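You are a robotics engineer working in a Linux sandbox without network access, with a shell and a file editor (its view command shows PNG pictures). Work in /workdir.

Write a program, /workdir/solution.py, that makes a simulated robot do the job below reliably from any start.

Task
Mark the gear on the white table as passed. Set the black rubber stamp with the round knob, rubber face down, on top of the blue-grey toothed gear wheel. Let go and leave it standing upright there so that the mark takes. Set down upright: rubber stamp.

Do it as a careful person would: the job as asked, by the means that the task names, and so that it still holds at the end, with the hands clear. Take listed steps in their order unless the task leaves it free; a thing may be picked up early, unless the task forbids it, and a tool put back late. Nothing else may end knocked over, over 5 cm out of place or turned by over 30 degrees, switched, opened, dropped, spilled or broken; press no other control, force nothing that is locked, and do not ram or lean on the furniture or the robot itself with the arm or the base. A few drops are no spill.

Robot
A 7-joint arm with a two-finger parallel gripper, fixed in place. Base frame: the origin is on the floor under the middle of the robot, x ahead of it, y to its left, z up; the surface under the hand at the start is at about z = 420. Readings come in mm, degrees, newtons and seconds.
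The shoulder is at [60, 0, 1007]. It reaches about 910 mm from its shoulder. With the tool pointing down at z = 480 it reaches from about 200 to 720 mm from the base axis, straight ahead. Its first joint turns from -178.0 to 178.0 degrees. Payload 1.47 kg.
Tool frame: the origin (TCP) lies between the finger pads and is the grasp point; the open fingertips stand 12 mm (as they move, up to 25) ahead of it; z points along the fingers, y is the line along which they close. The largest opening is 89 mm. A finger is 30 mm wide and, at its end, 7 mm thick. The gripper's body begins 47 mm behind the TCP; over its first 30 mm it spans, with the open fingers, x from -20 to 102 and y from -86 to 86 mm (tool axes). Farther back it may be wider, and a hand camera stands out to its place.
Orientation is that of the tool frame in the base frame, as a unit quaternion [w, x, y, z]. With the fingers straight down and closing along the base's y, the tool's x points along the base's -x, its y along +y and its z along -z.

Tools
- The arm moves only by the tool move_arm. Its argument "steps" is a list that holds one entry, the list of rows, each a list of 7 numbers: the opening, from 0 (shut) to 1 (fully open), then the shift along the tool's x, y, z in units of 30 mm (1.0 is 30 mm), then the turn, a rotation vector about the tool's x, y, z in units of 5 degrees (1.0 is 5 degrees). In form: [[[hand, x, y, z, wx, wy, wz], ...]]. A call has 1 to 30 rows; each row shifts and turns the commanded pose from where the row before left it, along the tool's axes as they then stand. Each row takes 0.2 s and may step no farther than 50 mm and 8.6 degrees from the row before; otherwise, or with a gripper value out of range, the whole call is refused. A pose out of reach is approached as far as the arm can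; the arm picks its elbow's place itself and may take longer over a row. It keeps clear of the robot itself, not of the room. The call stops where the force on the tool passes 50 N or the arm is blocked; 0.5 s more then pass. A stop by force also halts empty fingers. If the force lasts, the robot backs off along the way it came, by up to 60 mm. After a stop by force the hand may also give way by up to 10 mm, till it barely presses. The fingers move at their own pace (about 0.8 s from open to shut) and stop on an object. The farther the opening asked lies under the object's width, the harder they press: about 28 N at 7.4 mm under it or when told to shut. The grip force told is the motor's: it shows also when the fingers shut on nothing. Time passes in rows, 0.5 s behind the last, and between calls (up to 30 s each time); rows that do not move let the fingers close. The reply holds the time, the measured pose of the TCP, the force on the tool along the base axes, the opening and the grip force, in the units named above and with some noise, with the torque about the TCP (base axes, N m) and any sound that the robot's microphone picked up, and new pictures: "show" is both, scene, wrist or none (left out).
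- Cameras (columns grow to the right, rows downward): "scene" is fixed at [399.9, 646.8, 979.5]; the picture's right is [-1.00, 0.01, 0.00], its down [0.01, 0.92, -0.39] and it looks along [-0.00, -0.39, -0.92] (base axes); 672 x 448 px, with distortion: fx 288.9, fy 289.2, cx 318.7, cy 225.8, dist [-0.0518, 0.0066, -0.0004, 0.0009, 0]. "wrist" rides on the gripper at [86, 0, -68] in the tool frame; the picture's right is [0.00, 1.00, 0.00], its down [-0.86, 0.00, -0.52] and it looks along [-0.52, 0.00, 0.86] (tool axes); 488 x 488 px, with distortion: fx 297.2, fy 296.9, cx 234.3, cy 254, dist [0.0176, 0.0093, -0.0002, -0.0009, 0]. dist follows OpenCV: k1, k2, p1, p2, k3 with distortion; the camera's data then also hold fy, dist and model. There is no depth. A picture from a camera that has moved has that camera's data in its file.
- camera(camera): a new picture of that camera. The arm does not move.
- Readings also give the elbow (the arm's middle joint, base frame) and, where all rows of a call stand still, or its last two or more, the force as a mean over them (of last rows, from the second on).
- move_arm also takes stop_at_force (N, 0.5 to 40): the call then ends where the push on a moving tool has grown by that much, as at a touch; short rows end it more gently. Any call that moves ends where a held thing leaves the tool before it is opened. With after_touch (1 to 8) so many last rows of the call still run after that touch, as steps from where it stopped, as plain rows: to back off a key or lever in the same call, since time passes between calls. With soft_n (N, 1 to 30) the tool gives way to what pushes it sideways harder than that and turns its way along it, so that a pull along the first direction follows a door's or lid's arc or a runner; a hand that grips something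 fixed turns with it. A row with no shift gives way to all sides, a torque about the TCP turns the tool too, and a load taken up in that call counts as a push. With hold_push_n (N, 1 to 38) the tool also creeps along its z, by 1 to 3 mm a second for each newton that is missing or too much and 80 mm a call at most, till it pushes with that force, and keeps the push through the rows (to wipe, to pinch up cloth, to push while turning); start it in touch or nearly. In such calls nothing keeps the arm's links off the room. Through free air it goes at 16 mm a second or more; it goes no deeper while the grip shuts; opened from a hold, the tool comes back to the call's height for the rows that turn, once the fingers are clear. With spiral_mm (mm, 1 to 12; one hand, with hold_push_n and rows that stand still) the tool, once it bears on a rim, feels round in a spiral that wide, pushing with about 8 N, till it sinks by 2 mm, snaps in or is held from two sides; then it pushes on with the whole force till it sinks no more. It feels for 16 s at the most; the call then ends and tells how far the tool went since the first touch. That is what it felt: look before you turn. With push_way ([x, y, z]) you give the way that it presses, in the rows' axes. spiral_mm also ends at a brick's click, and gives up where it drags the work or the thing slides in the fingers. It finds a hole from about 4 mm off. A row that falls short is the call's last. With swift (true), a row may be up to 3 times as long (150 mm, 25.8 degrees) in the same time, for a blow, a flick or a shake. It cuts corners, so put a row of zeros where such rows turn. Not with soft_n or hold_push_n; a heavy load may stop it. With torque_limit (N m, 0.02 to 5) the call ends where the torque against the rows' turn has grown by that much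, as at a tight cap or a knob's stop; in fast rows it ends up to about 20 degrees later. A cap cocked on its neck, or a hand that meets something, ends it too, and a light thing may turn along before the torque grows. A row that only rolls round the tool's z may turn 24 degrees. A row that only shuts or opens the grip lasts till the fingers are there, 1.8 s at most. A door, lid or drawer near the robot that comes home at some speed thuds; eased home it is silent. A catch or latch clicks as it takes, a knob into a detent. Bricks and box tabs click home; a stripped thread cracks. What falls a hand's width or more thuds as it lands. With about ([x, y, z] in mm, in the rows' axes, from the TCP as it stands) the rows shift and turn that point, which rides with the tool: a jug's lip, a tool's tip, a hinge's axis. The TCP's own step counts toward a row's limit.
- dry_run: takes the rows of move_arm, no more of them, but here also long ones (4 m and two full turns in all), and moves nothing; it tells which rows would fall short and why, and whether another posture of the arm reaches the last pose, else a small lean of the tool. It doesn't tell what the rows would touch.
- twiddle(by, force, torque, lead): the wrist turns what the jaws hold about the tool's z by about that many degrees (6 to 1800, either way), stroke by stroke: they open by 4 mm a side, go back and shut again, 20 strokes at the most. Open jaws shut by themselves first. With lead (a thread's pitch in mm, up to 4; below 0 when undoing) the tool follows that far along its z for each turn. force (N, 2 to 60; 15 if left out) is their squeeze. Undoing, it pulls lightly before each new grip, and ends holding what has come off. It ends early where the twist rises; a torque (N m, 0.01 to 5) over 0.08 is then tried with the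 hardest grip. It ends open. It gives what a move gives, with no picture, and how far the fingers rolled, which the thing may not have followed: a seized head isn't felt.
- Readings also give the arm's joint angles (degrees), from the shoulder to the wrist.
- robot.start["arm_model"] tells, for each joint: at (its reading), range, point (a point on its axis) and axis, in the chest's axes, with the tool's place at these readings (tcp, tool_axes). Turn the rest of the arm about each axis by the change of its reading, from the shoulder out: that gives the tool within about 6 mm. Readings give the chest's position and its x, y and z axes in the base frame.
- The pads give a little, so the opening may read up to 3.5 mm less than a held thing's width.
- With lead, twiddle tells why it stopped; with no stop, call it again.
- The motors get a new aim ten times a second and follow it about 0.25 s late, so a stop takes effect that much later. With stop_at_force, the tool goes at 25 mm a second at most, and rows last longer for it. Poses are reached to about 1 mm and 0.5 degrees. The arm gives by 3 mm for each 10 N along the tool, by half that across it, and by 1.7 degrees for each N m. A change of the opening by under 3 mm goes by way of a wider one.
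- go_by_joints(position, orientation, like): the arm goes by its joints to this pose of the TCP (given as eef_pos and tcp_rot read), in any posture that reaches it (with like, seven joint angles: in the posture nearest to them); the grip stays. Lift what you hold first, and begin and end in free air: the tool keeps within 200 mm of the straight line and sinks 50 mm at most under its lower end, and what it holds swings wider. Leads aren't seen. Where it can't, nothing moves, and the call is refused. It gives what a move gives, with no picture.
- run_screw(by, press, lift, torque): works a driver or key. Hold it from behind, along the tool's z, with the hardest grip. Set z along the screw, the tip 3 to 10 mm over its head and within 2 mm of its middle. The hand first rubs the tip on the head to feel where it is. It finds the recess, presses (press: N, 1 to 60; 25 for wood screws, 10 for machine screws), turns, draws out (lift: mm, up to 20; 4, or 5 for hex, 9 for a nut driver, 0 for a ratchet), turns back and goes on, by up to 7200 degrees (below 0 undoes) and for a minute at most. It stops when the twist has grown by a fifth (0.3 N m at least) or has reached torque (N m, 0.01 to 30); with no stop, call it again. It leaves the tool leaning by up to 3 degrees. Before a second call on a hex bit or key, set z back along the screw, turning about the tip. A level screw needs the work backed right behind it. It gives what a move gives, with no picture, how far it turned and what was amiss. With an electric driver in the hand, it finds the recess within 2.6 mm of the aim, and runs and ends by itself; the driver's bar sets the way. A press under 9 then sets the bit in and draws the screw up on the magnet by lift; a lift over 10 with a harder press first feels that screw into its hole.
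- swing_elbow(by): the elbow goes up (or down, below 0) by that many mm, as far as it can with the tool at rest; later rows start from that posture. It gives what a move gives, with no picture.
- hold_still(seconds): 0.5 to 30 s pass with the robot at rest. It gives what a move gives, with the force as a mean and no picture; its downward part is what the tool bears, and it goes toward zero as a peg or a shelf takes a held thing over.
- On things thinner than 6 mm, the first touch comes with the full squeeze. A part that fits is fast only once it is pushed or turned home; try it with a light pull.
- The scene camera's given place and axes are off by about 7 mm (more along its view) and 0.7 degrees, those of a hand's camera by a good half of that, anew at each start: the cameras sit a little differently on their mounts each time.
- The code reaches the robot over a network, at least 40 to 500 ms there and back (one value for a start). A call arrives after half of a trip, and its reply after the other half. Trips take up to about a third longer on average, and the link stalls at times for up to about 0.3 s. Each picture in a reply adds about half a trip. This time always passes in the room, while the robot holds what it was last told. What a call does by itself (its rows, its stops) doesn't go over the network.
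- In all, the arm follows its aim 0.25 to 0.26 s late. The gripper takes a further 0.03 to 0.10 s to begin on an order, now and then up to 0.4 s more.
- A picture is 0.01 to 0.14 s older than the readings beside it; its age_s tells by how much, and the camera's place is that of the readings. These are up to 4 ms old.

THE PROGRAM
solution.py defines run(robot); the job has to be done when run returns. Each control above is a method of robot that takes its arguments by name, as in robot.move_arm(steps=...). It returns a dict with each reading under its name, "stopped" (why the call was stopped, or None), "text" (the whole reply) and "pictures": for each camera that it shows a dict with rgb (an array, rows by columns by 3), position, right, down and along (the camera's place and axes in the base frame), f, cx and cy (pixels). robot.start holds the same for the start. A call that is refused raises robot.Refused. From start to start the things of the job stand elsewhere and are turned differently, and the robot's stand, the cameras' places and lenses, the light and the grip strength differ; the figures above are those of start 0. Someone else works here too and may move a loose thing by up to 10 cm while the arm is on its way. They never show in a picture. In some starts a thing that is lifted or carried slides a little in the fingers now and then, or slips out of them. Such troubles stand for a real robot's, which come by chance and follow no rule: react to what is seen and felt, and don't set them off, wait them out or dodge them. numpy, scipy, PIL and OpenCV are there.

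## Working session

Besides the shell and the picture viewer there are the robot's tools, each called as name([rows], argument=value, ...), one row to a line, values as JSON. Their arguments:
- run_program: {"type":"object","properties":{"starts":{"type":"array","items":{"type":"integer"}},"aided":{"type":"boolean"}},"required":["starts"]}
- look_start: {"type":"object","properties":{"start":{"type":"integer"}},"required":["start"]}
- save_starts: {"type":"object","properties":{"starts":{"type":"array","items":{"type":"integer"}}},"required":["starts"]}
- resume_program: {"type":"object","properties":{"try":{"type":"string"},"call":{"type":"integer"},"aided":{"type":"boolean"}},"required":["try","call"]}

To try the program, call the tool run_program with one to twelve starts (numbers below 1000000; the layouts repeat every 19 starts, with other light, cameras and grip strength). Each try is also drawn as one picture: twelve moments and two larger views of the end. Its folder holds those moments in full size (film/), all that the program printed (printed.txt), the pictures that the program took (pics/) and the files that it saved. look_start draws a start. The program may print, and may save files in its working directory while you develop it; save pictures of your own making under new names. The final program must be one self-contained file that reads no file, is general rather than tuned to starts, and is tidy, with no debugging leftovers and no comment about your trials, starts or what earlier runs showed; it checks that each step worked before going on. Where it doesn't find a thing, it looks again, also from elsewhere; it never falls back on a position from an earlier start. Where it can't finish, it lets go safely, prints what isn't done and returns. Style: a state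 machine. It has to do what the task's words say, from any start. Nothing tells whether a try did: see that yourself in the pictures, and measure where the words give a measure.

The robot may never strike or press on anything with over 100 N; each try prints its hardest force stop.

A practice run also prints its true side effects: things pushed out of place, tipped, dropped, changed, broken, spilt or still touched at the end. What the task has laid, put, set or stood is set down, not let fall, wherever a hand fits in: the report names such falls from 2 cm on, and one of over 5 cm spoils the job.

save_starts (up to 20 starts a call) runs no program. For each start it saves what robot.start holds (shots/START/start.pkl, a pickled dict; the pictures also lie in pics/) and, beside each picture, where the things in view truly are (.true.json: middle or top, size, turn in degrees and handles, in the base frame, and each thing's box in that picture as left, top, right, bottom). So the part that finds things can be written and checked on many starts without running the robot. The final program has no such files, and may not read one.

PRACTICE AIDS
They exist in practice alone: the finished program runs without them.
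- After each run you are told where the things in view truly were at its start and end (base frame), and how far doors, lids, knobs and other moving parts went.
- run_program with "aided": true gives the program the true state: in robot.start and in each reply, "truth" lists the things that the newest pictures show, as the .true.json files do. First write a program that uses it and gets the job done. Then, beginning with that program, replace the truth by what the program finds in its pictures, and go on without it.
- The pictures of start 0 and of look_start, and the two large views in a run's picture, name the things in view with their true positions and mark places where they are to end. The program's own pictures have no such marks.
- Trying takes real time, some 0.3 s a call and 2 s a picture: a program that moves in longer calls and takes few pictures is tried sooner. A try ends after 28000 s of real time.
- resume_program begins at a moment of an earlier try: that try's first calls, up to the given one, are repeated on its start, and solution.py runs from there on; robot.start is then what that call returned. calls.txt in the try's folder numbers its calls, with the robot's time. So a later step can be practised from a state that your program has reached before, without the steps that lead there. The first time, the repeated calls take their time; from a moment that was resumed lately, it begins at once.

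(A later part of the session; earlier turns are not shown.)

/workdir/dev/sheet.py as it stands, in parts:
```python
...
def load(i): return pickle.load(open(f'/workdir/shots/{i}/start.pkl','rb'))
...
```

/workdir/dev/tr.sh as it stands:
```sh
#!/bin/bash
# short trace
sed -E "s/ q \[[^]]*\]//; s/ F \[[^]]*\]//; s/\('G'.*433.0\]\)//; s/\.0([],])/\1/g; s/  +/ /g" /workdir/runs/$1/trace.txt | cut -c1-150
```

run_program(starts=[52,53,54,55,56,57,59,60,61,62,63,64], aided=true)

```text
start 52: the program ran to its end; ended at 118 s after 62 calls; force stops 0; side effects: none; picture: runs/012_start52/film.png
truly, at the start (base frame, mm): rubber stamp middle [689.0, 225.0, 459.0], turned -112.0 degrees; drive gear middle [342.0, 445.0, 433.0], turned -10.0 degrees
truly, at the end (base frame, mm): rubber stamp middle [341.0, 445.0, 485.0], turned -39.0 degrees; drive gear middle [342.0, 445.0, 433.0], turned -10.0 degrees; ink pad middle [639.0, 422.0, 428.0], turned 45.0 degrees
CARRY: dev topple
Done: the stamp stands upright on the gear.

start 53: the program ran to its end; ended at 310 s after 152 calls; force stops 1, the hardest at 50 N; side effects: none; picture: runs/012_start53/film.png
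truly, at the start (base frame, mm): rubber stamp middle [491.0, 278.0, 459.0], turned -155.0 degrees; drive gear middle [219.0, 578.0, 433.0], turned -80.0 degrees; ink pad middle [545.0, 375.0, 428.0], turned 45.0 degrees
truly, at the end (base frame, mm): rubber stamp middle [220.0, 580.0, 485.0], turned -156.0 degrees; drive gear middle [219.0, 578.0, 433.0], turned -80.0 degrees
CARRY: dev topple
LIFT: the stamp has slipped out of the fingers
INSPECT_STAMP: the stamp is not where it was seen
LIFT: the stamp has slipped out of the fingers
LIFT: the stamp has slipped out of the fingers
LIFT: the stamp has slipped out of the fingers
LIFT: the stamp has slipped out of the fingers
CARRY: the stamp has slipped out of the fingers
Done: the stamp stands upright on the gear.

start 54: the program ran to its end; ended at 259 s after 112 calls; force stops 0; side effects: stamp tipped; stamp on the floor; stamp was dropped, not set down; rubber stamp was let fall 34 cm into its place; picture: runs/012_start54/film.png
truly, at the start (base frame, mm): rubber stamp middle [713.0, 154.0, 459.0], turned -75.0 degrees; drive gear middle [284.0, 366.0, 433.0], turned -87.0 degrees
truly, at the end (base frame, mm): rubber stamp middle [205.0, 257.0, 16.0], turned 117.0 degrees; drive gear middle [284.0, 366.0, 433.0], turned -87.0 degrees
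CARRY: dev topple
INSPECT_STAMP: the stamp is not where it was seen
DESCEND: the stamp is not where it was seen
SET_ASIDE: the stamp does not touch down where it should
SET_ASIDE: the stamp does not touch down where it should
SET_ASIDE: the stamp does not touch down where it should
SET_ASIDE: the stamp does not touch down where it should
SET_ASIDE: the stamp does not touch down where it should
SET_ASIDE: the stamp does not touch down where it should
SET_ASIDE: the stamp does not touch down where it should
SET_ASIDE: the stamp does not touch down where it should
SET_ASIDE: the stamp does not touch down where it should
SET_ASIDE: the stamp does not touch down where it should
Not done: the stamp could not be seen to stand upright on the gear.

start 55: the program ran to its end; ended at 119 s after 61 calls; force stops 0; side effects: none; picture: runs/012_start55/film.png
truly, at the start (base frame, mm): rubber stamp middle [634.0, -24.0, 459.0], turned -112.0 degrees; drive gear middle [392.0, 554.0, 433.0], turned 118.0 degrees; ink pad middle [609.0, 227.0, 428.0], turned 45.0 degrees
truly, at the end (base frame, mm): rubber stamp middle [386.0, 551.0, 485.0], turned -51.0 degrees; drive gear middle [392.0, 554.0, 433.0], turned 118.0 degrees
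CARRY: dev topple
LIFT: the stamp has slipped out of the fingers
Done: the stamp stands upright on the gear.

start 56: the program ran to its end; ended at 78 s after 43 calls; force stops 0; side effects: none; picture: runs/012_start56/film.png
truly, at the start (base frame, mm): rubber stamp middle [289.0, 370.0, 459.0], turned -53.0 degrees; drive gear middle [103.0, 522.0, 433.0], turned -25.0 degrees; ink pad middle [492.0, 498.0, 428.0], turned 45.0 degrees
truly, at the end (base frame, mm): rubber stamp middle [103.0, 521.0, 485.0], turned -26.0 degrees; drive gear middle [103.0, 522.0, 433.0], turned -25.0 degrees
CARRY: dev topple
Done: the stamp stands upright on the gear.

start 57: the program ran to its end; ended at 460 s after 142 calls; force stops 0; side effects: stamp tipped; rubber stamp was let fall 3 cm into its place; picture: runs/012_start57/film.png
truly, at the start (base frame, mm): rubber stamp middle [570.0, 151.0, 459.0], turned 155.0 degrees; drive gear middle [204.0, 651.0, 433.0], turned 159.0 degrees
truly, at the end (base frame, mm): rubber stamp middle [595.0, 449.0, 438.0], turned 134.0 degrees; drive gear middle [204.0, 651.0, 433.0], turned 159.0 degrees; ink pad middle [637.0, 467.0, 428.0], turned 45.0 degrees
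CARRY: dev topple
INSPECT_STAMP: the stamp is not where it was seen
INSPECT_STAMP: the stamp is not where it was seen
INSPECT_STAMP: the stamp is not where it was seen
INSPECT_STAMP: the stamp is not where it was seen
INSPECT_STAMP: the stamp is not where it was seen
INSPECT_STAMP: the stamp is not where it was seen
The stamp is nowhere to be seen.
Not done: the stamp could not be seen to stand upright on the gear.

start 59: the program ran to its end; ended at 207 s after 118 calls; force stops 0; side effects: none; picture: runs/012_start59/film.png
truly, at the start (base frame, mm): rubber stamp middle [506.0, 295.0, 459.0], turned 74.0 degrees; drive gear middle [148.0, 514.0, 433.0], turned -15.0 degrees
truly, at the end (base frame, mm): rubber stamp middle [149.0, 512.0, 485.0], turned -63.0 degrees; drive gear middle [149.0, 513.0, 433.0], turned -18.0 degrees
CARRY: dev topple
DESCEND: the stamp is not where it was seen
Done: the stamp stands upright on the gear.

start 60: the program ran to its end; ended at 69 s after 42 calls; force stops 0; side effects: none; picture: runs/012_start60/film.png
truly, at the start (base frame, mm): rubber stamp middle [433.0, 594.0, 459.0], turned 33.0 degrees; drive gear middle [266.0, 496.0, 433.0], turned 85.0 degrees; ink pad middle [550.0, 510.0, 428.0], turned 45.0 degrees
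truly, at the end (base frame, mm): rubber stamp middle [266.0, 497.0, 485.0], turned 42.0 degrees; drive gear middle [266.0, 496.0, 433.0], turned 85.0 degrees; ink pad middle [550.0, 510.0, 428.0], turned 45.0 degrees
CARRY: dev topple
Done: the stamp stands upright on the gear.

start 61: the program ran to its end; ended at 327 s after 174 calls; force stops 0; side effects: stamp tipped; picture: runs/012_start61/film.png
truly, at the start (base frame, mm): rubber stamp middle [455.0, 292.0, 459.0], turned 28.0 degrees; drive gear middle [400.0, 486.0, 433.0], turned 18.0 degrees
truly, at the end (base frame, mm): rubber stamp middle [214.0, 284.0, 436.0], turned 158.0 degrees; drive gear middle [400.0, 486.0, 433.0], turned 18.0 degrees
CARRY: dev topple
SET_ASIDE: the stamp has slipped out of the fingers
LIFT: the stamp has slipped out of the fingers
SET_ASIDE: the stamp does not touch down where it should
SET_ASIDE: the stamp does not touch down where it should
SET_ASIDE: the stamp does not touch down where it should
SET_ASIDE: the stamp does not touch down where it should
SET_ASIDE: the stamp does not touch down where it should
SET_ASIDE: the stamp does not touch down where it should
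SET_ASIDE: the stamp does not touch down where it should
SET_ASIDE: the stamp does not touch down where it should
SET_ASIDE: the stamp does not touch down where it should
SET_ASIDE: the stamp does not touch down where it should
Not done: the stamp could not be seen to stand upright on the gear.

start 62: the program ran to its end; ended at 166 s after 55 calls; force stops 0; side effects: stamp tipped; stamp on the floor; stamp was dropped, not set down; picture: runs/012_start62/film.png
truly, at the start (base frame, mm): rubber stamp middle [388.0, 189.0, 459.0], turned 68.0 degrees; drive gear middle [115.0, 438.0, 433.0], turned -37.0 degrees; ink pad middle [550.0, 451.0, 428.0], turned 45.0 degrees
truly, at the end (base frame, mm): rubber stamp middle [228.0, 189.0, 16.0], turned -143.0 degrees; drive gear middle [115.0, 438.0, 433.0], turned -37.0 degrees
CARRY: dev topple
INSPECT_STAMP: the stamp is not where it was seen
The stamp is nowhere to be seen.
Not done: the stamp could not be seen to stand upright on the gear.

start 63: the program ran to its end; ended at 113 s after 61 calls; force stops 0; side effects: none; picture: runs/012_start63/film.png
truly, at the start (base frame, mm): rubber stamp middle [427.0, 71.0, 459.0], turned -129.0 degrees; drive gear middle [481.0, 484.0, 433.0], turned 79.0 degrees
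truly, at the end (base frame, mm): rubber stamp middle [481.0, 484.0, 485.0], turned -45.0 degrees; drive gear middle [481.0, 484.0, 433.0], turned 79.0 degrees
CARRY: dev topple
Done: the stamp stands upright on the gear.

start 64: the program ran to its end; ended at 112 s after 65 calls; force stops 0; side effects: none; picture: runs/012_start64/film.png
truly, at the start (base frame, mm): rubber stamp middle [274.0, 263.0, 459.0], turned 21.0 degrees; drive gear middle [173.0, 530.0, 433.0], turned -88.0 degrees
truly, at the end (base frame, mm): rubber stamp middle [171.0, 531.0, 485.0], turned 72.0 degrees; drive gear middle [173.0, 530.0, 433.0], turned -88.0 degrees
CARRY: dev topple
Done: the stamp stands upright on the gear.
```

```bash
cd /workdir && dev/tr.sh 012_start54 | sed -n '/DEV TOP/,$p' | head -110
```

```text
DEV TOPPLE at [ 76. -61. 0.] way 85
 42.1 15 n [422 299 524] w 0.3 21.3 ('S', [575, 289, 436], -65, 89) stopped in row 14: the held thing left the tool; the command 
 44.0 5 n [366 338 523] w 0.3 21.1 ('S', [575, 289, 436], -65, 89) 
 46.3 3 n [366 338 523] w 88.5 0.1 ('S', [575, 289, 436], -65, 89) 
RECOVER
 47.6 2 n [366 338 523] w 88.5 0.0 ('S', [575, 289, 436], -65, 89) 
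 49.1 3 n [366 338 523] w 88.5 0.1 ('S', [575, 289, 436], -65, 89) 
 50.8 4 n [367 336 599] w 88.5 0.0 ('S', [575, 289, 436], -65, 89) 
INSPECT_STAMP
 52.6 4 n [367 338 601] w 88.5 0.2 ('S', [575, 289, 436], -65, 89) 
 53.7 1 w [367 338 601] w 88.5 0.0 ('S', [575, 289, 436], -65, 89) 
 find_stamp None 3.7s
!! Setback('the stamp is not where it was seen')
RECOVER
 58.3 2 n [367 338 601] w 88.5 0.1 ('S', [575, 289, 436], -65, 89) 
 59.9 3 n [367 338 601] w 88.5 0.1 ('S', [575, 289, 436], -65, 89) 
SURVEY
 62.5 7 n [507 182 709] w 88.5 0.1 ('S', [575, 289, 436], -65, 89) 
 63.6 1 w [507 182 709] w 88.5 0.0 ('S', [575, 289, 436], -65, 89) 
 find_stamp [576.7 289. 435.6] yaw 115 tilt 89.7 h0.75 m0.15 b1.27 3.1s 
INSPECT_GEAR
 69.8 10 n [286 368 600] w 88.5 0.0 ('S', [575, 289, 436], -65, 89) 
 70.9 1 w [286 368 600] w 88.5 0.0 ('S', [575, 289, 436], -65, 89) 
 find_gear [283.7 365.1 433.2] yaw -0 tilt 0.0 h1.00 m0.00 b1.61 0.1s 
INSPECT_STAMP
 74.4 11 n [596 296 601] w 88.5 0.1 ('S', [575, 289, 436], -65, 89) 
 75.5 1 w [596 296 601] w 88.5 0.0 ('S', [575, 289, 436], -65, 89) 
 find_stamp [576.4 289.5 435.4] yaw -65 tilt 88.2 h0.99 m0.00 b1.40 0.1s 
 dry: short
 dry: short
DESCEND
 82.6 24 n [594 300 561] w 88.5 0.1 ('S', [575, 289, 436], -65, 89) 
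 85.8 6 n [596 299 506] w 88.5 0.1 ('S', [510, 358, 436], -68, 89) 
 86.9 1 w [596 299 507] w 88.5 0.1 ('S', [510, 358, 436], -68, 89) 
 find_stamp None 2.8s
!! Setback('the stamp is not where it was seen')
RECOVER
 91.1 2 n [596 299 507] w 88.5 0.2 ('S', [510, 358, 436], -68, 89) 
 92.6 3 n [596 299 506] w 88.5 0.0 ('S', [510, 358, 436], -68, 89) 
 94.5 5 n [594 297 599] w 88.5 0.0 ('S', [510, 358, 436], -68, 89) 
SURVEY
 100.4 21 n [312 443 712] w 88.5 0.0 ('S', [510, 358, 436], -68, 89) 
 102.2 1 w [311 443 712] w 88.5 0.1 ('S', [510, 358, 436], -68, 89) 
 find_stamp [509.6 358.3 437.4] yaw 112 tilt 90.1 h0.81 m0.13 b1.26 4.4s 
INSPECT_GEAR
 108.0 4 n [282 364 600] w 88.5 0.1 ('S', [510, 358, 436], -68, 89) 
 109.8 1 w [283 364 600] w 88.5 0.0 ('S', [510, 358, 436], -68, 89) 
 find_gear [283.8 365. 432.9] yaw 0 tilt 0.0 h1.00 m0.00 b1.61 0.1s 
INSPECT_STAMP
 112.8 8 n [528 364 598] w 88.5 0.0 ('S', [510, 358, 436], -68, 89) 
 113.8 1 w [527 364 598] w 88.5 0.1 ('S', [510, 358, 436], -68, 89) 
 find_stamp [511.2 357.9 435.9] yaw -68 tilt 87.9 h1.00 m0.00 b1.39 0.0s 
 dry: short
 dry: short
DESCEND
 121.1 23 n [534 368 562] w 88.5 0.1 ('S', [510, 358, 436], -68, 89) 
 124.3 6 n [529 366 506] w 88.5 0.1 ('S', [510, 358, 436], -68, 89) 
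 125.4 1 w [529 366 506] w 88.5 0.0 ('S', [510, 358, 436], -68, 89) 
 find_stamp [510.1 357.5 436.6] yaw 112 tilt 92.8 h0.93 m0.07 b1.03 0.0s 
 128.8 6 n [530 368 452] w 88.5 0.0 ('S', [510, 358, 436], -68, 89) 
 129.9 1 w [530 367 452] w 88.5 0.1 ('S', [510, 358, 436], -68, 89) 
 find_stamp [509.7 357.2 430.4] yaw 112 tilt 74.4 h0.80 m0.07 b0.54 4.5s 
GRIP
 135.5 3 n [530 367 452] w 31.7 27.9 ('S', [510, 358, 436], -67, 89) 
LIFT
 137.5 5 n [531 366 510] w 31.7 27.5 ('S', [511, 357, 493], -67, 89) 
SET_ASIDE
 144.8 30 n [491 339 510] w 31.7 27.5 ('S', [512, 332, 494], 74, 89) 
 147.1 7 n [483 332 510] w 31.7 27.7 ('S', [492, 312, 494], 23, 89) 
 153.6 28 n [482 332 454] w 31.7 27.1 ('S', [490, 312, 437], 23, 89) 
!! Setback('the stamp does not touch down where it should')
RECOVER
 154.9 2 n [481 332 453] w 31.7 28.2 ('S', [490, 312, 437], 23, 89) 
LIFT
 156.8 5 n [480 331 510] w 31.7 28.3 ('S', [489, 310, 493], 23, 89) 
SET_ASIDE
 160.5 12 n [432 299 511] w 31.7 28.0 ('S', [453, 307, 493], 113, 85) 
 167.2 29 n [433 298 456] w 31.7 27.8 ('S', [453, 307, 438], 113, 85) 
!! Setback('the stamp does not touch down where it should')
RECOVER
 168.5 2 n [433 298 456] w 31.7 27.6 ('S', [453, 307, 438], 113, 85) 
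LIFT
 170.4 5 n [432 300 509] w 31.7 28.1 ('S', [452, 308, 491], 112, 85) 
SET_ASIDE
 174.1 12 n [384 264 509] w 30.5 28.3 ('S', [383, 272, 461], -115, 10) 
 175.4 28 n [384 264 509] w 30.5 28.2 ('S', [384, 272, 461], -115, 10) stopped in row 2: the force on the tool changed by as much a 
!! Setback('the stamp does not touch down where it should')
RECOVER
 176.7 2 n [384 264 509] w 30.5 27.6 ('S', [384, 272, 461], -115, 10) 
LIFT
 177.8 1 n [383 265 510] w 30.5 28.0 ('S', [383, 273, 461], -115, 10) 
SET_ASIDE
 181.7 13 n [335 230 510] w 30.1 28.3 ('S', [326, 231, 462], -25, 12) 
 183.0 28 n [335 230 510] w 30.1 28.2 ('S', [326, 231, 462], -25, 12) stopped in row 2: the force on the tool changed by as much a 
!! Setback('the stamp does not touch down where it should')
RECOVER
 184.3 2 n [335 229 510] w 30.1 28.2 ('S', [326, 230, 462], -25, 12) 
LIFT
 185.4 1 n [334 229 510] w 30.1 27.3 ('S', [326, 230, 462], -25, 12) 
SET_ASIDE
 192.7 30 n [293 203 510] w 30.1 28.0 ('S', [299, 197, 461], 116, 12) 
 195.6 7 n [284 197 511] w 30.1 28.4 ('S', [284, 188, 462], 65, 12) 
 196.9 29 n [285 196 510] w 30.1 28.0 ('S', [284, 188, 461], 65, 12) stopped in row 2: the force on the tool changed by as much a 
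!! Setback('the stamp does not touch down where it should')
RECOVER
 198.2 2 n [284 196 510] w 30.1 27.9 ('S', [284, 187, 461], 65, 12) 
LIFT
 199.3 1 n [284 196 510] w 30.1 28.2 ('S', [284, 187, 461], 65, 12) 
SET_ASIDE
 203.9 12 n [234 162 510] w 26.0 27.7 ('S', [241, 162, 454], 154, 9) 
```

View /workdir/runs/012_start54/film.png

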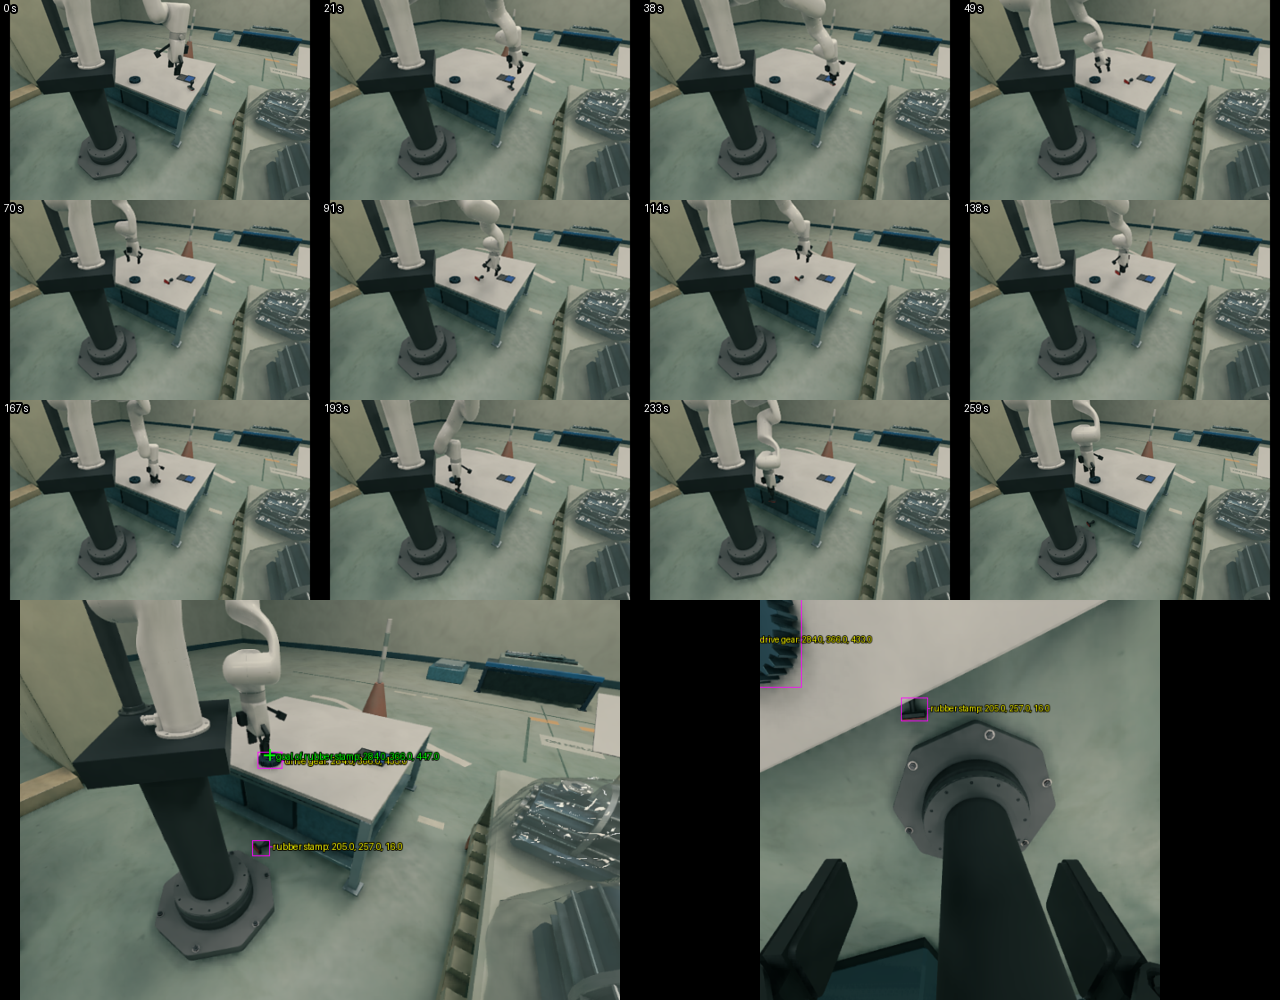

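```bash
cd /workdir && short(){ dev/tr.sh $1 | sed -n '/DEV TOP/,$p' | grep -v -E "^RECOVER|dry:" | sed -E "s/stopped in row [0-9]+: the //; s/\('S', //" | cut -c1-110; }; short 012_start61 | head -90; echo; short 012_start62 | head -8
```

```text
DEV TOPPLE at [-97. -64. 0.] way -21
 25.2 7 n [302 424 528] w 31.2 27.8 [302, 424, 505], 49, 1) 
 27.0 5 n [333 411 517] w 31.2 27.5 [322, 415, 498], 53, 32) 
 28.9 3 n [333 411 517] w 88.8 0.0 [265, 341, 443], -129, 108) 
 29.9 2 n [333 411 517] w 88.8 0.1 [265, 341, 443], -129, 108) 
 31.2 3 n [333 411 517] w 88.8 0.1 [265, 341, 443], -129, 108) 
 32.8 5 n [334 411 600] w 88.8 0.0 [265, 341, 443], -129, 108) 
INSPECT_STAMP
 34.6 5 n [332 413 599] w 88.8 0.0 [265, 341, 443], -129, 108) 
 35.5 1 w [332 412 599] w 88.8 0.2 [265, 341, 443], -129, 108) 
 find_stamp [264.2 341.7 440.4] yaw 52 tilt 107.4 h1.00 m0.00 b0.38 1.2s 
DESCEND
 38.6 4 n [251 326 560] w 88.8 0.0 [265, 341, 443], -129, 108) 
 41.5 6 n [251 327 507] w 88.8 0.1 [265, 341, 443], -129, 108) 
 42.3 1 w [251 327 507] w 88.8 0.0 [265, 341, 443], -129, 108) 
 find_stamp [265.3 341.5 442.5] yaw 50 tilt 108.0 h0.97 m0.02 b0.95 0.0s 
 45.4 6 n [254 327 450] w 88.8 0.1 [265, 341, 443], -129, 108) 
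 46.2 1 w [253 327 451] w 88.8 0.1 [265, 341, 443], -129, 108) 
 find_stamp [266.1 340.5 442.4] yaw 49 tilt 108.2 h0.94 m0.03 b0.40 0.0s 
GRIP
 48.5 3 n [253 327 451] w 31.8 28.0 [265, 341, 443], -129, 108) 
LIFT
 50.4 4 n [254 325 495] w 31.9 27.5 [267, 342, 469], 53, 81) 
SET_ASIDE
 54.6 13 n [217 279 494] w 31.9 28.1 [200, 292, 469], 144, 81) 
 59.6 27 n [216 280 457] w 31.9 28.0 [200, 292, 443], -39, 108) force on the tool changed by as much 
 61.4 3 n [217 280 457] w 88.4 0.0 [200, 292, 443], -38, 108) 
 63.7 8 n [216 278 600] w 88.4 0.1 [200, 292, 443], -38, 108) 
INSPECT_GEAR
 66.7 12 n [402 488 597] w 88.4 0.1 [200, 292, 443], -38, 108) 
 67.6 1 w [402 488 597] w 88.4 0.2 [200, 292, 443], -38, 108) 
 find_gear [399.3 486.8 433. ] yaw 0 tilt 0.0 h1.00 m0.00 b1.61 0.2s 
INSPECT_STAMP
 70.0 8 n [216 280 600] w 88.4 0.1 [200, 292, 443], -38, 108) 
 70.9 1 w [216 280 600] w 88.4 0.1 [200, 292, 443], -38, 108) 
 find_stamp [200.7 293.2 442.8] yaw -41 tilt 107.1 h0.82 m0.02 b1.50 0.1s 
DESCEND
 74.7 13 n [221 279 561] w 88.4 0.0 [200, 292, 443], -38, 108) 
 77.6 6 n [218 278 505] w 88.4 0.0 [200, 292, 443], -38, 108) 
 78.5 1 w [218 278 506] w 88.4 0.0 [200, 292, 443], -38, 108) 
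 find_stamp [201.1 293.4 442.2] yaw -39 tilt 107.9 h0.98 m0.00 b1.70 0.0s 
 81.4 6 n [220 279 451] w 88.4 0.0 [200, 292, 443], -38, 108) 
 82.3 1 w [220 279 451] w 88.4 0.0 [200, 292, 443], -38, 108) 
 find_stamp [201.1 292.8 442.8] yaw -39 tilt 107.2 h1.00 m0.00 b1.73 0.1s 
GRIP
 84.2 3 n [220 279 451] w 31.6 27.9 [201, 293, 443], -37, 108) 
LIFT
 85.7 4 n [220 279 497] w 31.6 27.7 [201, 293, 489], -37, 108) 
SET_ASIDE
 90.4 16 n [346 305 514] w 0.1 22.1 [219, 297, 436], 157, 89) held thing left the tool; the command 
!! Setback('the stamp has slipped out of the fingers')
 91.5 2 n [350 304 515] w 0.1 22.1 [219, 297, 436], 157, 89) 
 93.5 3 n [350 304 515] w 89.0 0.1 [219, 297, 436], 157, 89) 
 95.2 5 n [350 304 600] w 89.0 0.0 [219, 297, 436], 157, 89) 
INSPECT_STAMP
 97.8 10 n [361 299 600] w 89.0 0.1 [219, 297, 436], 157, 89) 
 98.7 1 w [361 299 600] w 89.0 0.0 [219, 297, 436], 157, 89) 
 find_stamp [221.5 298.2 438.6] yaw -23 tilt 89.7 h0.80 m0.12 b1.41 3.0s 
DESCEND
 104.0 5 n [213 277 563] w 89.0 0.0 [219, 297, 436], 157, 89) 
 106.9 6 n [212 280 506] w 89.0 0.1 [219, 297, 436], 157, 89) 
 107.7 1 w [213 280 506] w 89.0 0.0 [219, 297, 436], 157, 89) 
 find_stamp [219.2 297.7 437.3] yaw -23 tilt 93.2 h0.90 m0.09 b1.12 3.1s 
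 113.7 6 n [211 279 449] w 89.0 0.0 [219, 297, 436], 157, 89) 
 114.5 1 w [211 279 449] w 89.0 0.1 [219, 297, 436], 157, 89) 
 find_stamp [219.4 297. 435.3] yaw -23 tilt 88.1 h0.77 m0.14 b0.99 2.9s 
GRIP
 119.4 3 n [211 279 449] w 31.5 28.0 [219, 297, 436], 156, 89) 
LIFT
 120.8 4 n [211 279 496] w 1.9 2.4 [213, 282, 436], 158, 88) 
!! Setback('the stamp has slipped out of the fingers')
 121.7 2 n [210 279 496] w 0.2 22.2 [214, 284, 436], 158, 89) held thing left the tool; the commande 
 123.8 3 n [210 279 496] w 88.4 0.2 [214, 284, 436], 158, 89) 
 125.7 6 n [210 279 601] w 88.4 0.0 [214, 284, 436], 158, 89) 
INSPECT_STAMP
 127.0 2 n [211 280 600] w 88.4 0.1 [214, 284, 436], 158, 89) 
 127.9 1 w [211 280 600] w 88.4 0.1 [214, 284, 436], 158, 89) 
 find_stamp [213.3 285. 436.1] yaw -22 tilt 89.9 h0.80 m0.17 b1.31 3.3s 
DESCEND
 132.3 2 n [206 266 562] w 88.4 0.1 [214, 284, 436], 158, 89) 
 135.2 6 n [205 265 504] w 88.4 0.0 [214, 284, 436], 158, 89) 
 136.0 1 w [205 266 504] w 88.4 0.1 [214, 284, 436], 158, 89) 
 find_stamp [213.3 283.8 434.3] yaw -22 tilt 94.3 h0.82 m0.03 b0.97 2.9s 
 141.8 6 n [205 263 451] w 88.4 0.0 [214, 284, 436], 158, 89) 
 142.7 1 w [205 264 452] w 88.4 0.1 [214, 284, 436], 158, 89) 
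 find_stamp [213.8 284. 435.5] yaw -22 tilt 88.2 h0.75 m0.14 b1.03 4.2s 
GRIP
 148.0 3 n [205 264 452] w 31.9 27.8 [214, 284, 436], 158, 89) 
LIFT
 149.4 4 n [205 264 496] w 31.9 27.8 [214, 285, 479], 158, 89) 

DEV TOPPLE at [ 35. -105. 0.] way 114
 35.0 11 n [148 333 528] w 30.6 27.9 [148, 333, 504], 108, 1) 
 37.1 6 n [131 368 526] w 30.6 27.8 [138, 355, 507], 107, 39) 
 39.2 3 n [131 368 526] w 88.9 0.0 [228, 189, 16], -143, 89) ['heard: thud']
 40.5 2 n [131 368 526] w 88.9 0.1 [228, 189, 16], -143, 89) 
 42.0 3 n [131 368 526] w 88.9 0.1 [228, 189, 16], -143, 89) 
 43.6 4 n [132 368 598] w 88.9 0.0 [228, 189, 16], -143, 89) 
INSPECT_STAMP
```

```bash
cd /workdir && short(){ dev/tr.sh $1 | sed -n '/DEV TOP/,$p' | grep -v -E "^RECOVER|dry:" | sed -E "s/stopped in row [0-9]+: the //; s/\('S', //" | cut -c1-110; }; short 012_start53 | grep -E -A1 "DEV|GRIP|LIFT|SET_ASIDE|CARRY|stop|force|find_stamp" | grep -v -E "^--|^DESCEND|^INSPECT" | head -110; echo; short 012_start55 | tail -22
```

```text
DEV TOPPLE at [-63. -48. 0.] way 113
 31.9 2 n [480 327 527] w 31.4 23.2 [482, 328, 504], -150, 0) 
 find_stamp [480. 296.9 437. ] yaw 16 tilt 89.3 h0.83 m0.14 b1.28 3.1s 
 find_stamp [479.7 297.5 438. ] yaw -164 tilt 85.0 h0.94 m0.01 b1.26 0.1s 
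 56.8 6 n [487 271 450] w 88.7 0.1 [480, 297, 436], -163, 89) 
 find_stamp [479.6 297.5 437.6] yaw -164 tilt 85.0 h0.98 m0.01 b1.41 0.1s 
GRIP
 59.8 3 n [486 271 450] w 31.8 23.2 [479, 297, 436], -164, 89) 
LIFT
 61.4 4 n [486 271 497] w 16.0 1.7 [484, 277, 436], -165, 89) 
 find_stamp None 2.8s
!! Setback('the stamp is not where it was seen')
 find_stamp None 3.4s
 84.9 10 n [312 440 710] w 89.0 0.0 [483, 280, 436], -165, 89) 
 find_stamp [482.8 278.5 436.4] yaw 14 tilt 89.1 h0.86 m0.13 b1.26 3.3s 
 find_stamp [484.2 278.4 437.3] yaw -165 tilt 88.1 h0.80 m0.05 b1.28 3.0s 
 find_stamp [483.4 280. 437.7] yaw -166 tilt 84.1 h0.97 m0.02 b1.24 0.0s 
 113.6 6 n [491 253 452] w 89.0 0.0 [483, 280, 436], -165, 89) 
 find_stamp [483.5 279.9 437.8] yaw -166 tilt 84.7 h0.98 m0.01 b1.36 0.0s 
GRIP
 116.7 3 n [490 254 453] w 31.6 23.1 [483, 280, 436], -165, 89) 
LIFT
 118.2 4 n [490 253 498] w 3.2 2.5 [488, 268, 436], -166, 89) 
 find_stamp [488.2 266.3 434.6] yaw 13 tilt 90.0 h0.93 m0.02 b1.28 1.2s 
 find_stamp [487.9 268.4 437.4] yaw -167 tilt 85.5 h0.98 m0.01 b1.31 0.0s 
 140.8 6 n [493 243 452] w 89.1 0.1 [488, 268, 436], -166, 89) 
 find_stamp [488. 268.7 437.6] yaw -167 tilt 84.7 h0.98 m0.02 b1.39 0.1s 
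GRIP
 143.9 3 n [493 243 452] w 31.8 23.5 [487, 269, 436], -167, 89) 
LIFT
 145.6 4 n [494 242 499] w 32.2 0.1 [491, 250, 442], -170, 78) 
 find_stamp [489.6 251.1 433.8] yaw 10 tilt 88.6 h0.94 m0.02 b1.28 1.7s 
 find_stamp [489.9 253.4 437.9] yaw -171 tilt 84.9 h0.99 m0.01 b1.32 0.0s 
 168.5 6 n [494 228 451] w 88.5 0.2 [490, 253, 436], -170, 89) 
 find_stamp [490. 253.6 437.9] yaw -171 tilt 84.9 h0.98 m0.02 b1.35 0.1s 
GRIP
 171.8 3 n [494 228 452] w 31.7 22.6 [490, 254, 436], -171, 89) 
LIFT
 173.3 4 n [494 228 498] w 0.2 16.9 [490, 252, 436], -172, 89) 
 find_stamp [490.8 249.8 434.9] yaw 7 tilt 89.6 h0.86 m0.03 b1.30 1.3s 
 find_stamp [490.6 252. 437.8] yaw -173 tilt 85.7 h0.97 m0.02 b1.29 0.0s 
 195.6 6 n [494 226 450] w 88.6 0.0 [490, 252, 436], -172, 89) 
 find_stamp [490.5 251.7 437.7] yaw -173 tilt 84.8 h0.99 m0.01 b1.40 0.0s 
GRIP
 198.6 3 n [495 226 451] w 31.4 23.1 [491, 252, 436], -172, 89) 
LIFT
 200.2 4 n [493 226 498] w 30.7 0.0 [485, 224, 453], -163, 88) 
 find_stamp [462.8 219.6 432.3] yaw -168 tilt 88.5 h0.92 m0.01 b1.33 2.0s 
 find_stamp [464.1 222.7 438. ] yaw -168 tilt 84.3 h0.98 m0.02 b1.31 0.0s 
 223.1 6 n [471 196 451] w 88.8 0.0 [464, 222, 436], -168, 89) 
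 find_stamp [463.8 222.6 437.8] yaw -168 tilt 84.6 h0.99 m0.01 b1.40 0.1s 
GRIP
 226.2 3 n [471 196 451] w 31.5 23.0 [465, 223, 436], -167, 89) 
LIFT
 227.8 4 n [470 195 498] w 31.5 22.6 [464, 222, 482], -167, 89) 
SET_ASIDE
 231.6 12 n [496 289 534] w 31.5 22.9 [492, 277, 505], 164, 5) 
 237.2 28 n [495 288 490] w 31.5 22.9 [491, 276, 460], 164, 4) force on the tool changed by as much 
 239.2 3 n [495 288 490] w 88.8 0.0 [492, 277, 459], 165, 0) 
 find_stamp [492.1 275.8 459.2] yaw -16 tilt 0.1 h0.99 m0.00 b1.34 0.1s 
 find_stamp [492.8 276.1 459.7] yaw -15 tilt 0.4 h0.93 m0.01 b1.35 0.0s 
 260.1 6 n [493 276 482] w 88.8 0.1 [492, 277, 459], 165, 0) 
 find_stamp [492.3 276.4 459.7] yaw -15 tilt 0.5 h0.97 m0.01 b1.42 0.0s 
GRIP
 263.1 3 n [492 276 482] w 30.7 23.0 [492, 276, 459], 164, 0) 
LIFT
 264.7 4 n [493 276 527] w 30.7 22.6 [493, 276, 504], 164, 0) 
CARRY
 266.3 28 n [486 297 529] w 31.0 0.1 [487, 297, 459], 167, 0) force on the tool passed its limit at 
!! Setback('the stamp has slipped out of the fingers')
 find_stamp [487.1 296.3 459.9] yaw -13 tilt 0.2 h1.00 m0.00 b1.32 1.3s 
 find_stamp [486.9 295.9 459.8] yaw -13 tilt 0.3 h0.94 m0.00 b1.34 0.1s 
 283.1 6 n [488 295 482] w 88.8 0.1 [487, 297, 459], 167, 0) 
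 find_stamp [486.7 296.4 459.7] yaw -13 tilt 0.5 h0.97 m0.01 b1.41 0.0s 
GRIP
 286.3 3 n [488 296 482] w 30.4 23.3 [487, 296, 459], 167, 0) 
LIFT
 287.9 4 n [487 294 526] w 30.4 23.1 [487, 294, 503], 167, 0) 
CARRY
 294.0 26 n [221 579 528] w 30.4 22.9 [221, 579, 504], -156, 1) 
 299.3 15 n [220 580 506] w 30.4 22.7 [220, 579, 485], -156, 0) force on the tool changed by as much 
 300.2 1 w [220 580 506] w 30.4 23.0 [220, 579, 485], -156, 0) 
 find_stamp [220. 579.1 484.2] yaw 24 tilt 0.5 h0.85 m0.00 b1.43 0.0s 
WITHDRAW

 96.7 1 n [391 553 522] w 30.4 24.8 [391, 552, 504], -51, 5) 
 97.8 1 w [392 553 523] w 30.4 25.0 [391, 552, 504], -51, 5) 
 follow_held_stamp [393. 552.8 503.4] yaw 103 tilt 4.1 h0.33 m0.02 b1.38 0.7s SLID
 find_gear [391.3 554.1 433.8] yaw -0 tilt 0.0 h0.61 m0.03 b1.53 0.1s 
 99.5 1 n [391 555 523] w 30.4 24.8 [389, 554, 504], -51, 8) 
 100.6 1 w [391 555 523] w 30.4 25.1 [389, 554, 504], -51, 8) 
 follow_held_stamp [391. 554.5 503.4] yaw 103 tilt 0.3 h0.25 m0.03 b1.35 0.5s 
 find_gear [391.1 554. 433.6] yaw -0 tilt 0.0 h0.61 m0.02 b1.53 0.1s 
SET_DOWN
 104.3 15 n [391 555 506] w 30.4 25.1 [389, 554, 487], -51, 8) force on the tool changed by as much 
 105.4 1 w [391 555 506] w 30.4 24.9 [389, 554, 487], -51, 8) 
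 find_gear [391. 554.1 433.8] yaw -0 tilt 0.0 h0.61 m0.02 b1.52 0.2s 
 108.0 3 n [391 555 506] w 88.2 0.1 [386, 551, 485], -51, 0) 
 110.0 5 n [391 554 600] w 88.2 0.1 [386, 551, 485], -51, 0) 
VERIFY
 111.5 2 n [392 554 600] w 88.2 0.0 [386, 551, 485], -51, 0) 
 113.3 5 n [392 554 600] w 88.2 0.2 [386, 551, 485], -51, 0) 
 114.5 1 w [392 554 600] w 88.2 0.0 [386, 551, 485], -51, 0) 
 find_gear [391.1 553.7 432.7] yaw 0 tilt 0.0 h0.85 m0.00 b1.51 0.1s 
 find_stamp [386.2 551. 485.8] yaw 130 tilt 0.1 h0.82 m0.03 b1.22 2.4s 
WITHDRAW
 118.8 4 n [391 553 708] w 88.2 0.0 [386, 551, 485], -51, 0) 
```

```bash
cd /workdir && short(){ dev/tr.sh $1 | sed -n '/DEV TOP/,$p' | grep -v -E "^RECOVER|dry:" | sed -E "s/stopped in row [0-9]+: the //; s/\('S', //" | cut -c1-110; }; short 012_start55 | tail -36 | head -15; python - <<'EOF'
import pickle,glob,numpy as np
from scipy.spatial.transform import Rotation as Ro
rows=[]
for d in sorted(glob.glob('/workdir/runs/01[0-2]_*')):
    L=pickle.load(open(d+'/log.pkl','rb')); out=[]
    for k,r in enumerate(L):
        if r['state']=='grip' and r['gripper_force']>8 and r['grip_width']>8:
            s={t['name']:t for t in r['truth']}['rubber stamp']; q=r['tcp_rot']; R=Ro.from_quat([*q[1:],q[0]]).as_matrix()
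            lean=np.degrees(np.arccos(-R[2,2])); res='ok'; t0=r['clock']
            for r2 in L[k+1:]:
                if r2['grip_width']>45: res='ok%.0f'%(r2['clock']-t0); break
                if r2['gripper_force']<8 or r2['grip_width']<8: res='SLIP:%s%.0f'%(r2['state'][:4],r2['clock']-t0); break
            out.append('t%d/l%d %s'%(s['tilt'],lean,res))
    if len(out)>2 or 'SLIP' in ''.join(out): print(d[14:],round(max(r['gripper_force'] for r in L)),' | '.join(out))
L=pickle.load(open('/workdir/runs/012_start53/log.pkl','rb'))
for r in L:
    if r.get('stopped') and 'limit' in r['stopped']: print(r['text'])
EOF
```

```text
 79.4 6 n [725 168 482] w 88.6 0.0 [726, 168, 459], -94, 0) 
 80.5 1 w [725 168 482] w 88.6 0.1 [726, 168, 459], -94, 0) 
 find_stamp [726. 168.2 459.3] yaw 87 tilt 0.1 h1.00 m0.00 b1.36 0.0s 
GRIP
 82.9 3 n [726 168 482] w 30.4 24.6 [726, 168, 459], -94, 0) 
LIFT
 84.5 4 n [725 168 527] w 30.4 25.2 [725, 168, 503], -94, 0) 
CARRY
 91.8 30 n [454 517 524] w 30.4 25.0 [454, 518, 506], -57, 0) 
 93.9 5 n [391 555 524] w 30.4 25.1 [391, 555, 506], -51, 0) 
ALIGN
 95.0 1 w [392 554 524] w 30.4 24.6 [392, 555, 506], -51, 0) 
 follow_held_stamp [393.2 556.3 506. ] yaw 111 tilt 5.0 h0.32 m0.02 b1.39 0.4s SLID
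 find_gear [391.6 554. 433.6] yaw -0 tilt 0.0 h0.56 m0.03 b1.54 0.1s 
 96.7 1 n [391 553 522] w 30.4 24.8 [391, 552, 504], -51, 5) 
010_start30 28 t0/l0 ok8 | t89/l24 ok15 | t0/l0 ok16
010_start31 25 t0/l0 ok5 | t108/l25 ok14 | t0/l0 ok12
010_start36 28 t0/l13 ok11 | t89/l49 ok15 | t1/l12 ok21
010_start37 23 t0/l0 SLIP:lift5 | t0/l0 ok14
010_start39 28 t0/l11 ok7 | t89/l50 SLIP:set_6 | t89/l47 ok14 | t0/l12 ok16
011_start44 20 t0/l14 SLIP:carr8 | t89/l18 ok12 | t89/l0 ok12 | t89/l51 SLIP:lift1 | t89/l49 ok13 | t0/l14 ok16
011_start45 21 t0/l0 SLIP:carr6 | t0/l1 ok20<stdin>:9: RuntimeWarning: invalid value encountered in arccos
Traceback (most recent call last):
  File "<stdin>", line 13, in <module>
ValueError: cannot convert float NaN to integer
```

```bash
cd /workdir && python - <<'EOF'
import pickle,cv2,numpy as np
L=pickle.load(open('/workdir/runs/012_start57/log.pkl','rb'))
ims=[(k,r) for k,r in enumerate(L) if r.get('pictures') and r['state'] in('inspect_stamp','survey') and k>15][:4]
for k,r in ims: print(k,r['state'],[(t['name'],t['centre'],t['yaw'],t['tilt']) for t in r['truth']],[(f[0],None if f[1] is None else f[1][1].round()) for f in r.get('fits',[])])
cv2.imwrite('dev/m.png',np.hstack([cv2.resize(list(r['pictures'].values())[0]['rgb'],(400,400)) for k,r in ims])[:,:,::-1])
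EOF
```

```text
21 inspect_stamp [('rubber stamp', [595.0, 449.0, 438.0], 134.0, 85), ('drive gear', [204.0, 651.0, 433.0], 159.0, 0), ('ink pad', [637.0, 467.0, 428.0], 45.0, 0)] [('find_stamp', None)]
25 survey [('rubber stamp', [595.0, 449.0, 438.0], 134.0, 85), ('drive gear', [204.0, 651.0, 433.0], 159.0, 0), ('ink pad', [637.0, 467.0, 428.0], 45.0, 0)] [('find_stamp', None)]
27 survey [('rubber stamp', [595.0, 449.0, 438.0], 134.0, 85), ('drive gear', [204.0, 651.0, 433.0], 159.0, 0), ('ink pad', [637.0, 467.0, 428.0], 45.0, 0)] [('find_stamp', None)]
28 survey [('rubber stamp', [595.0, 449.0, 438.0], 134.0, 85), ('drive gear', [204.0, 651.0, 433.0], 159.0, 0), ('ink pad', [637.0, 467.0, 428.0], 45.0, 0)] [('find_stamp', array([567., 403., 436.]))]
```

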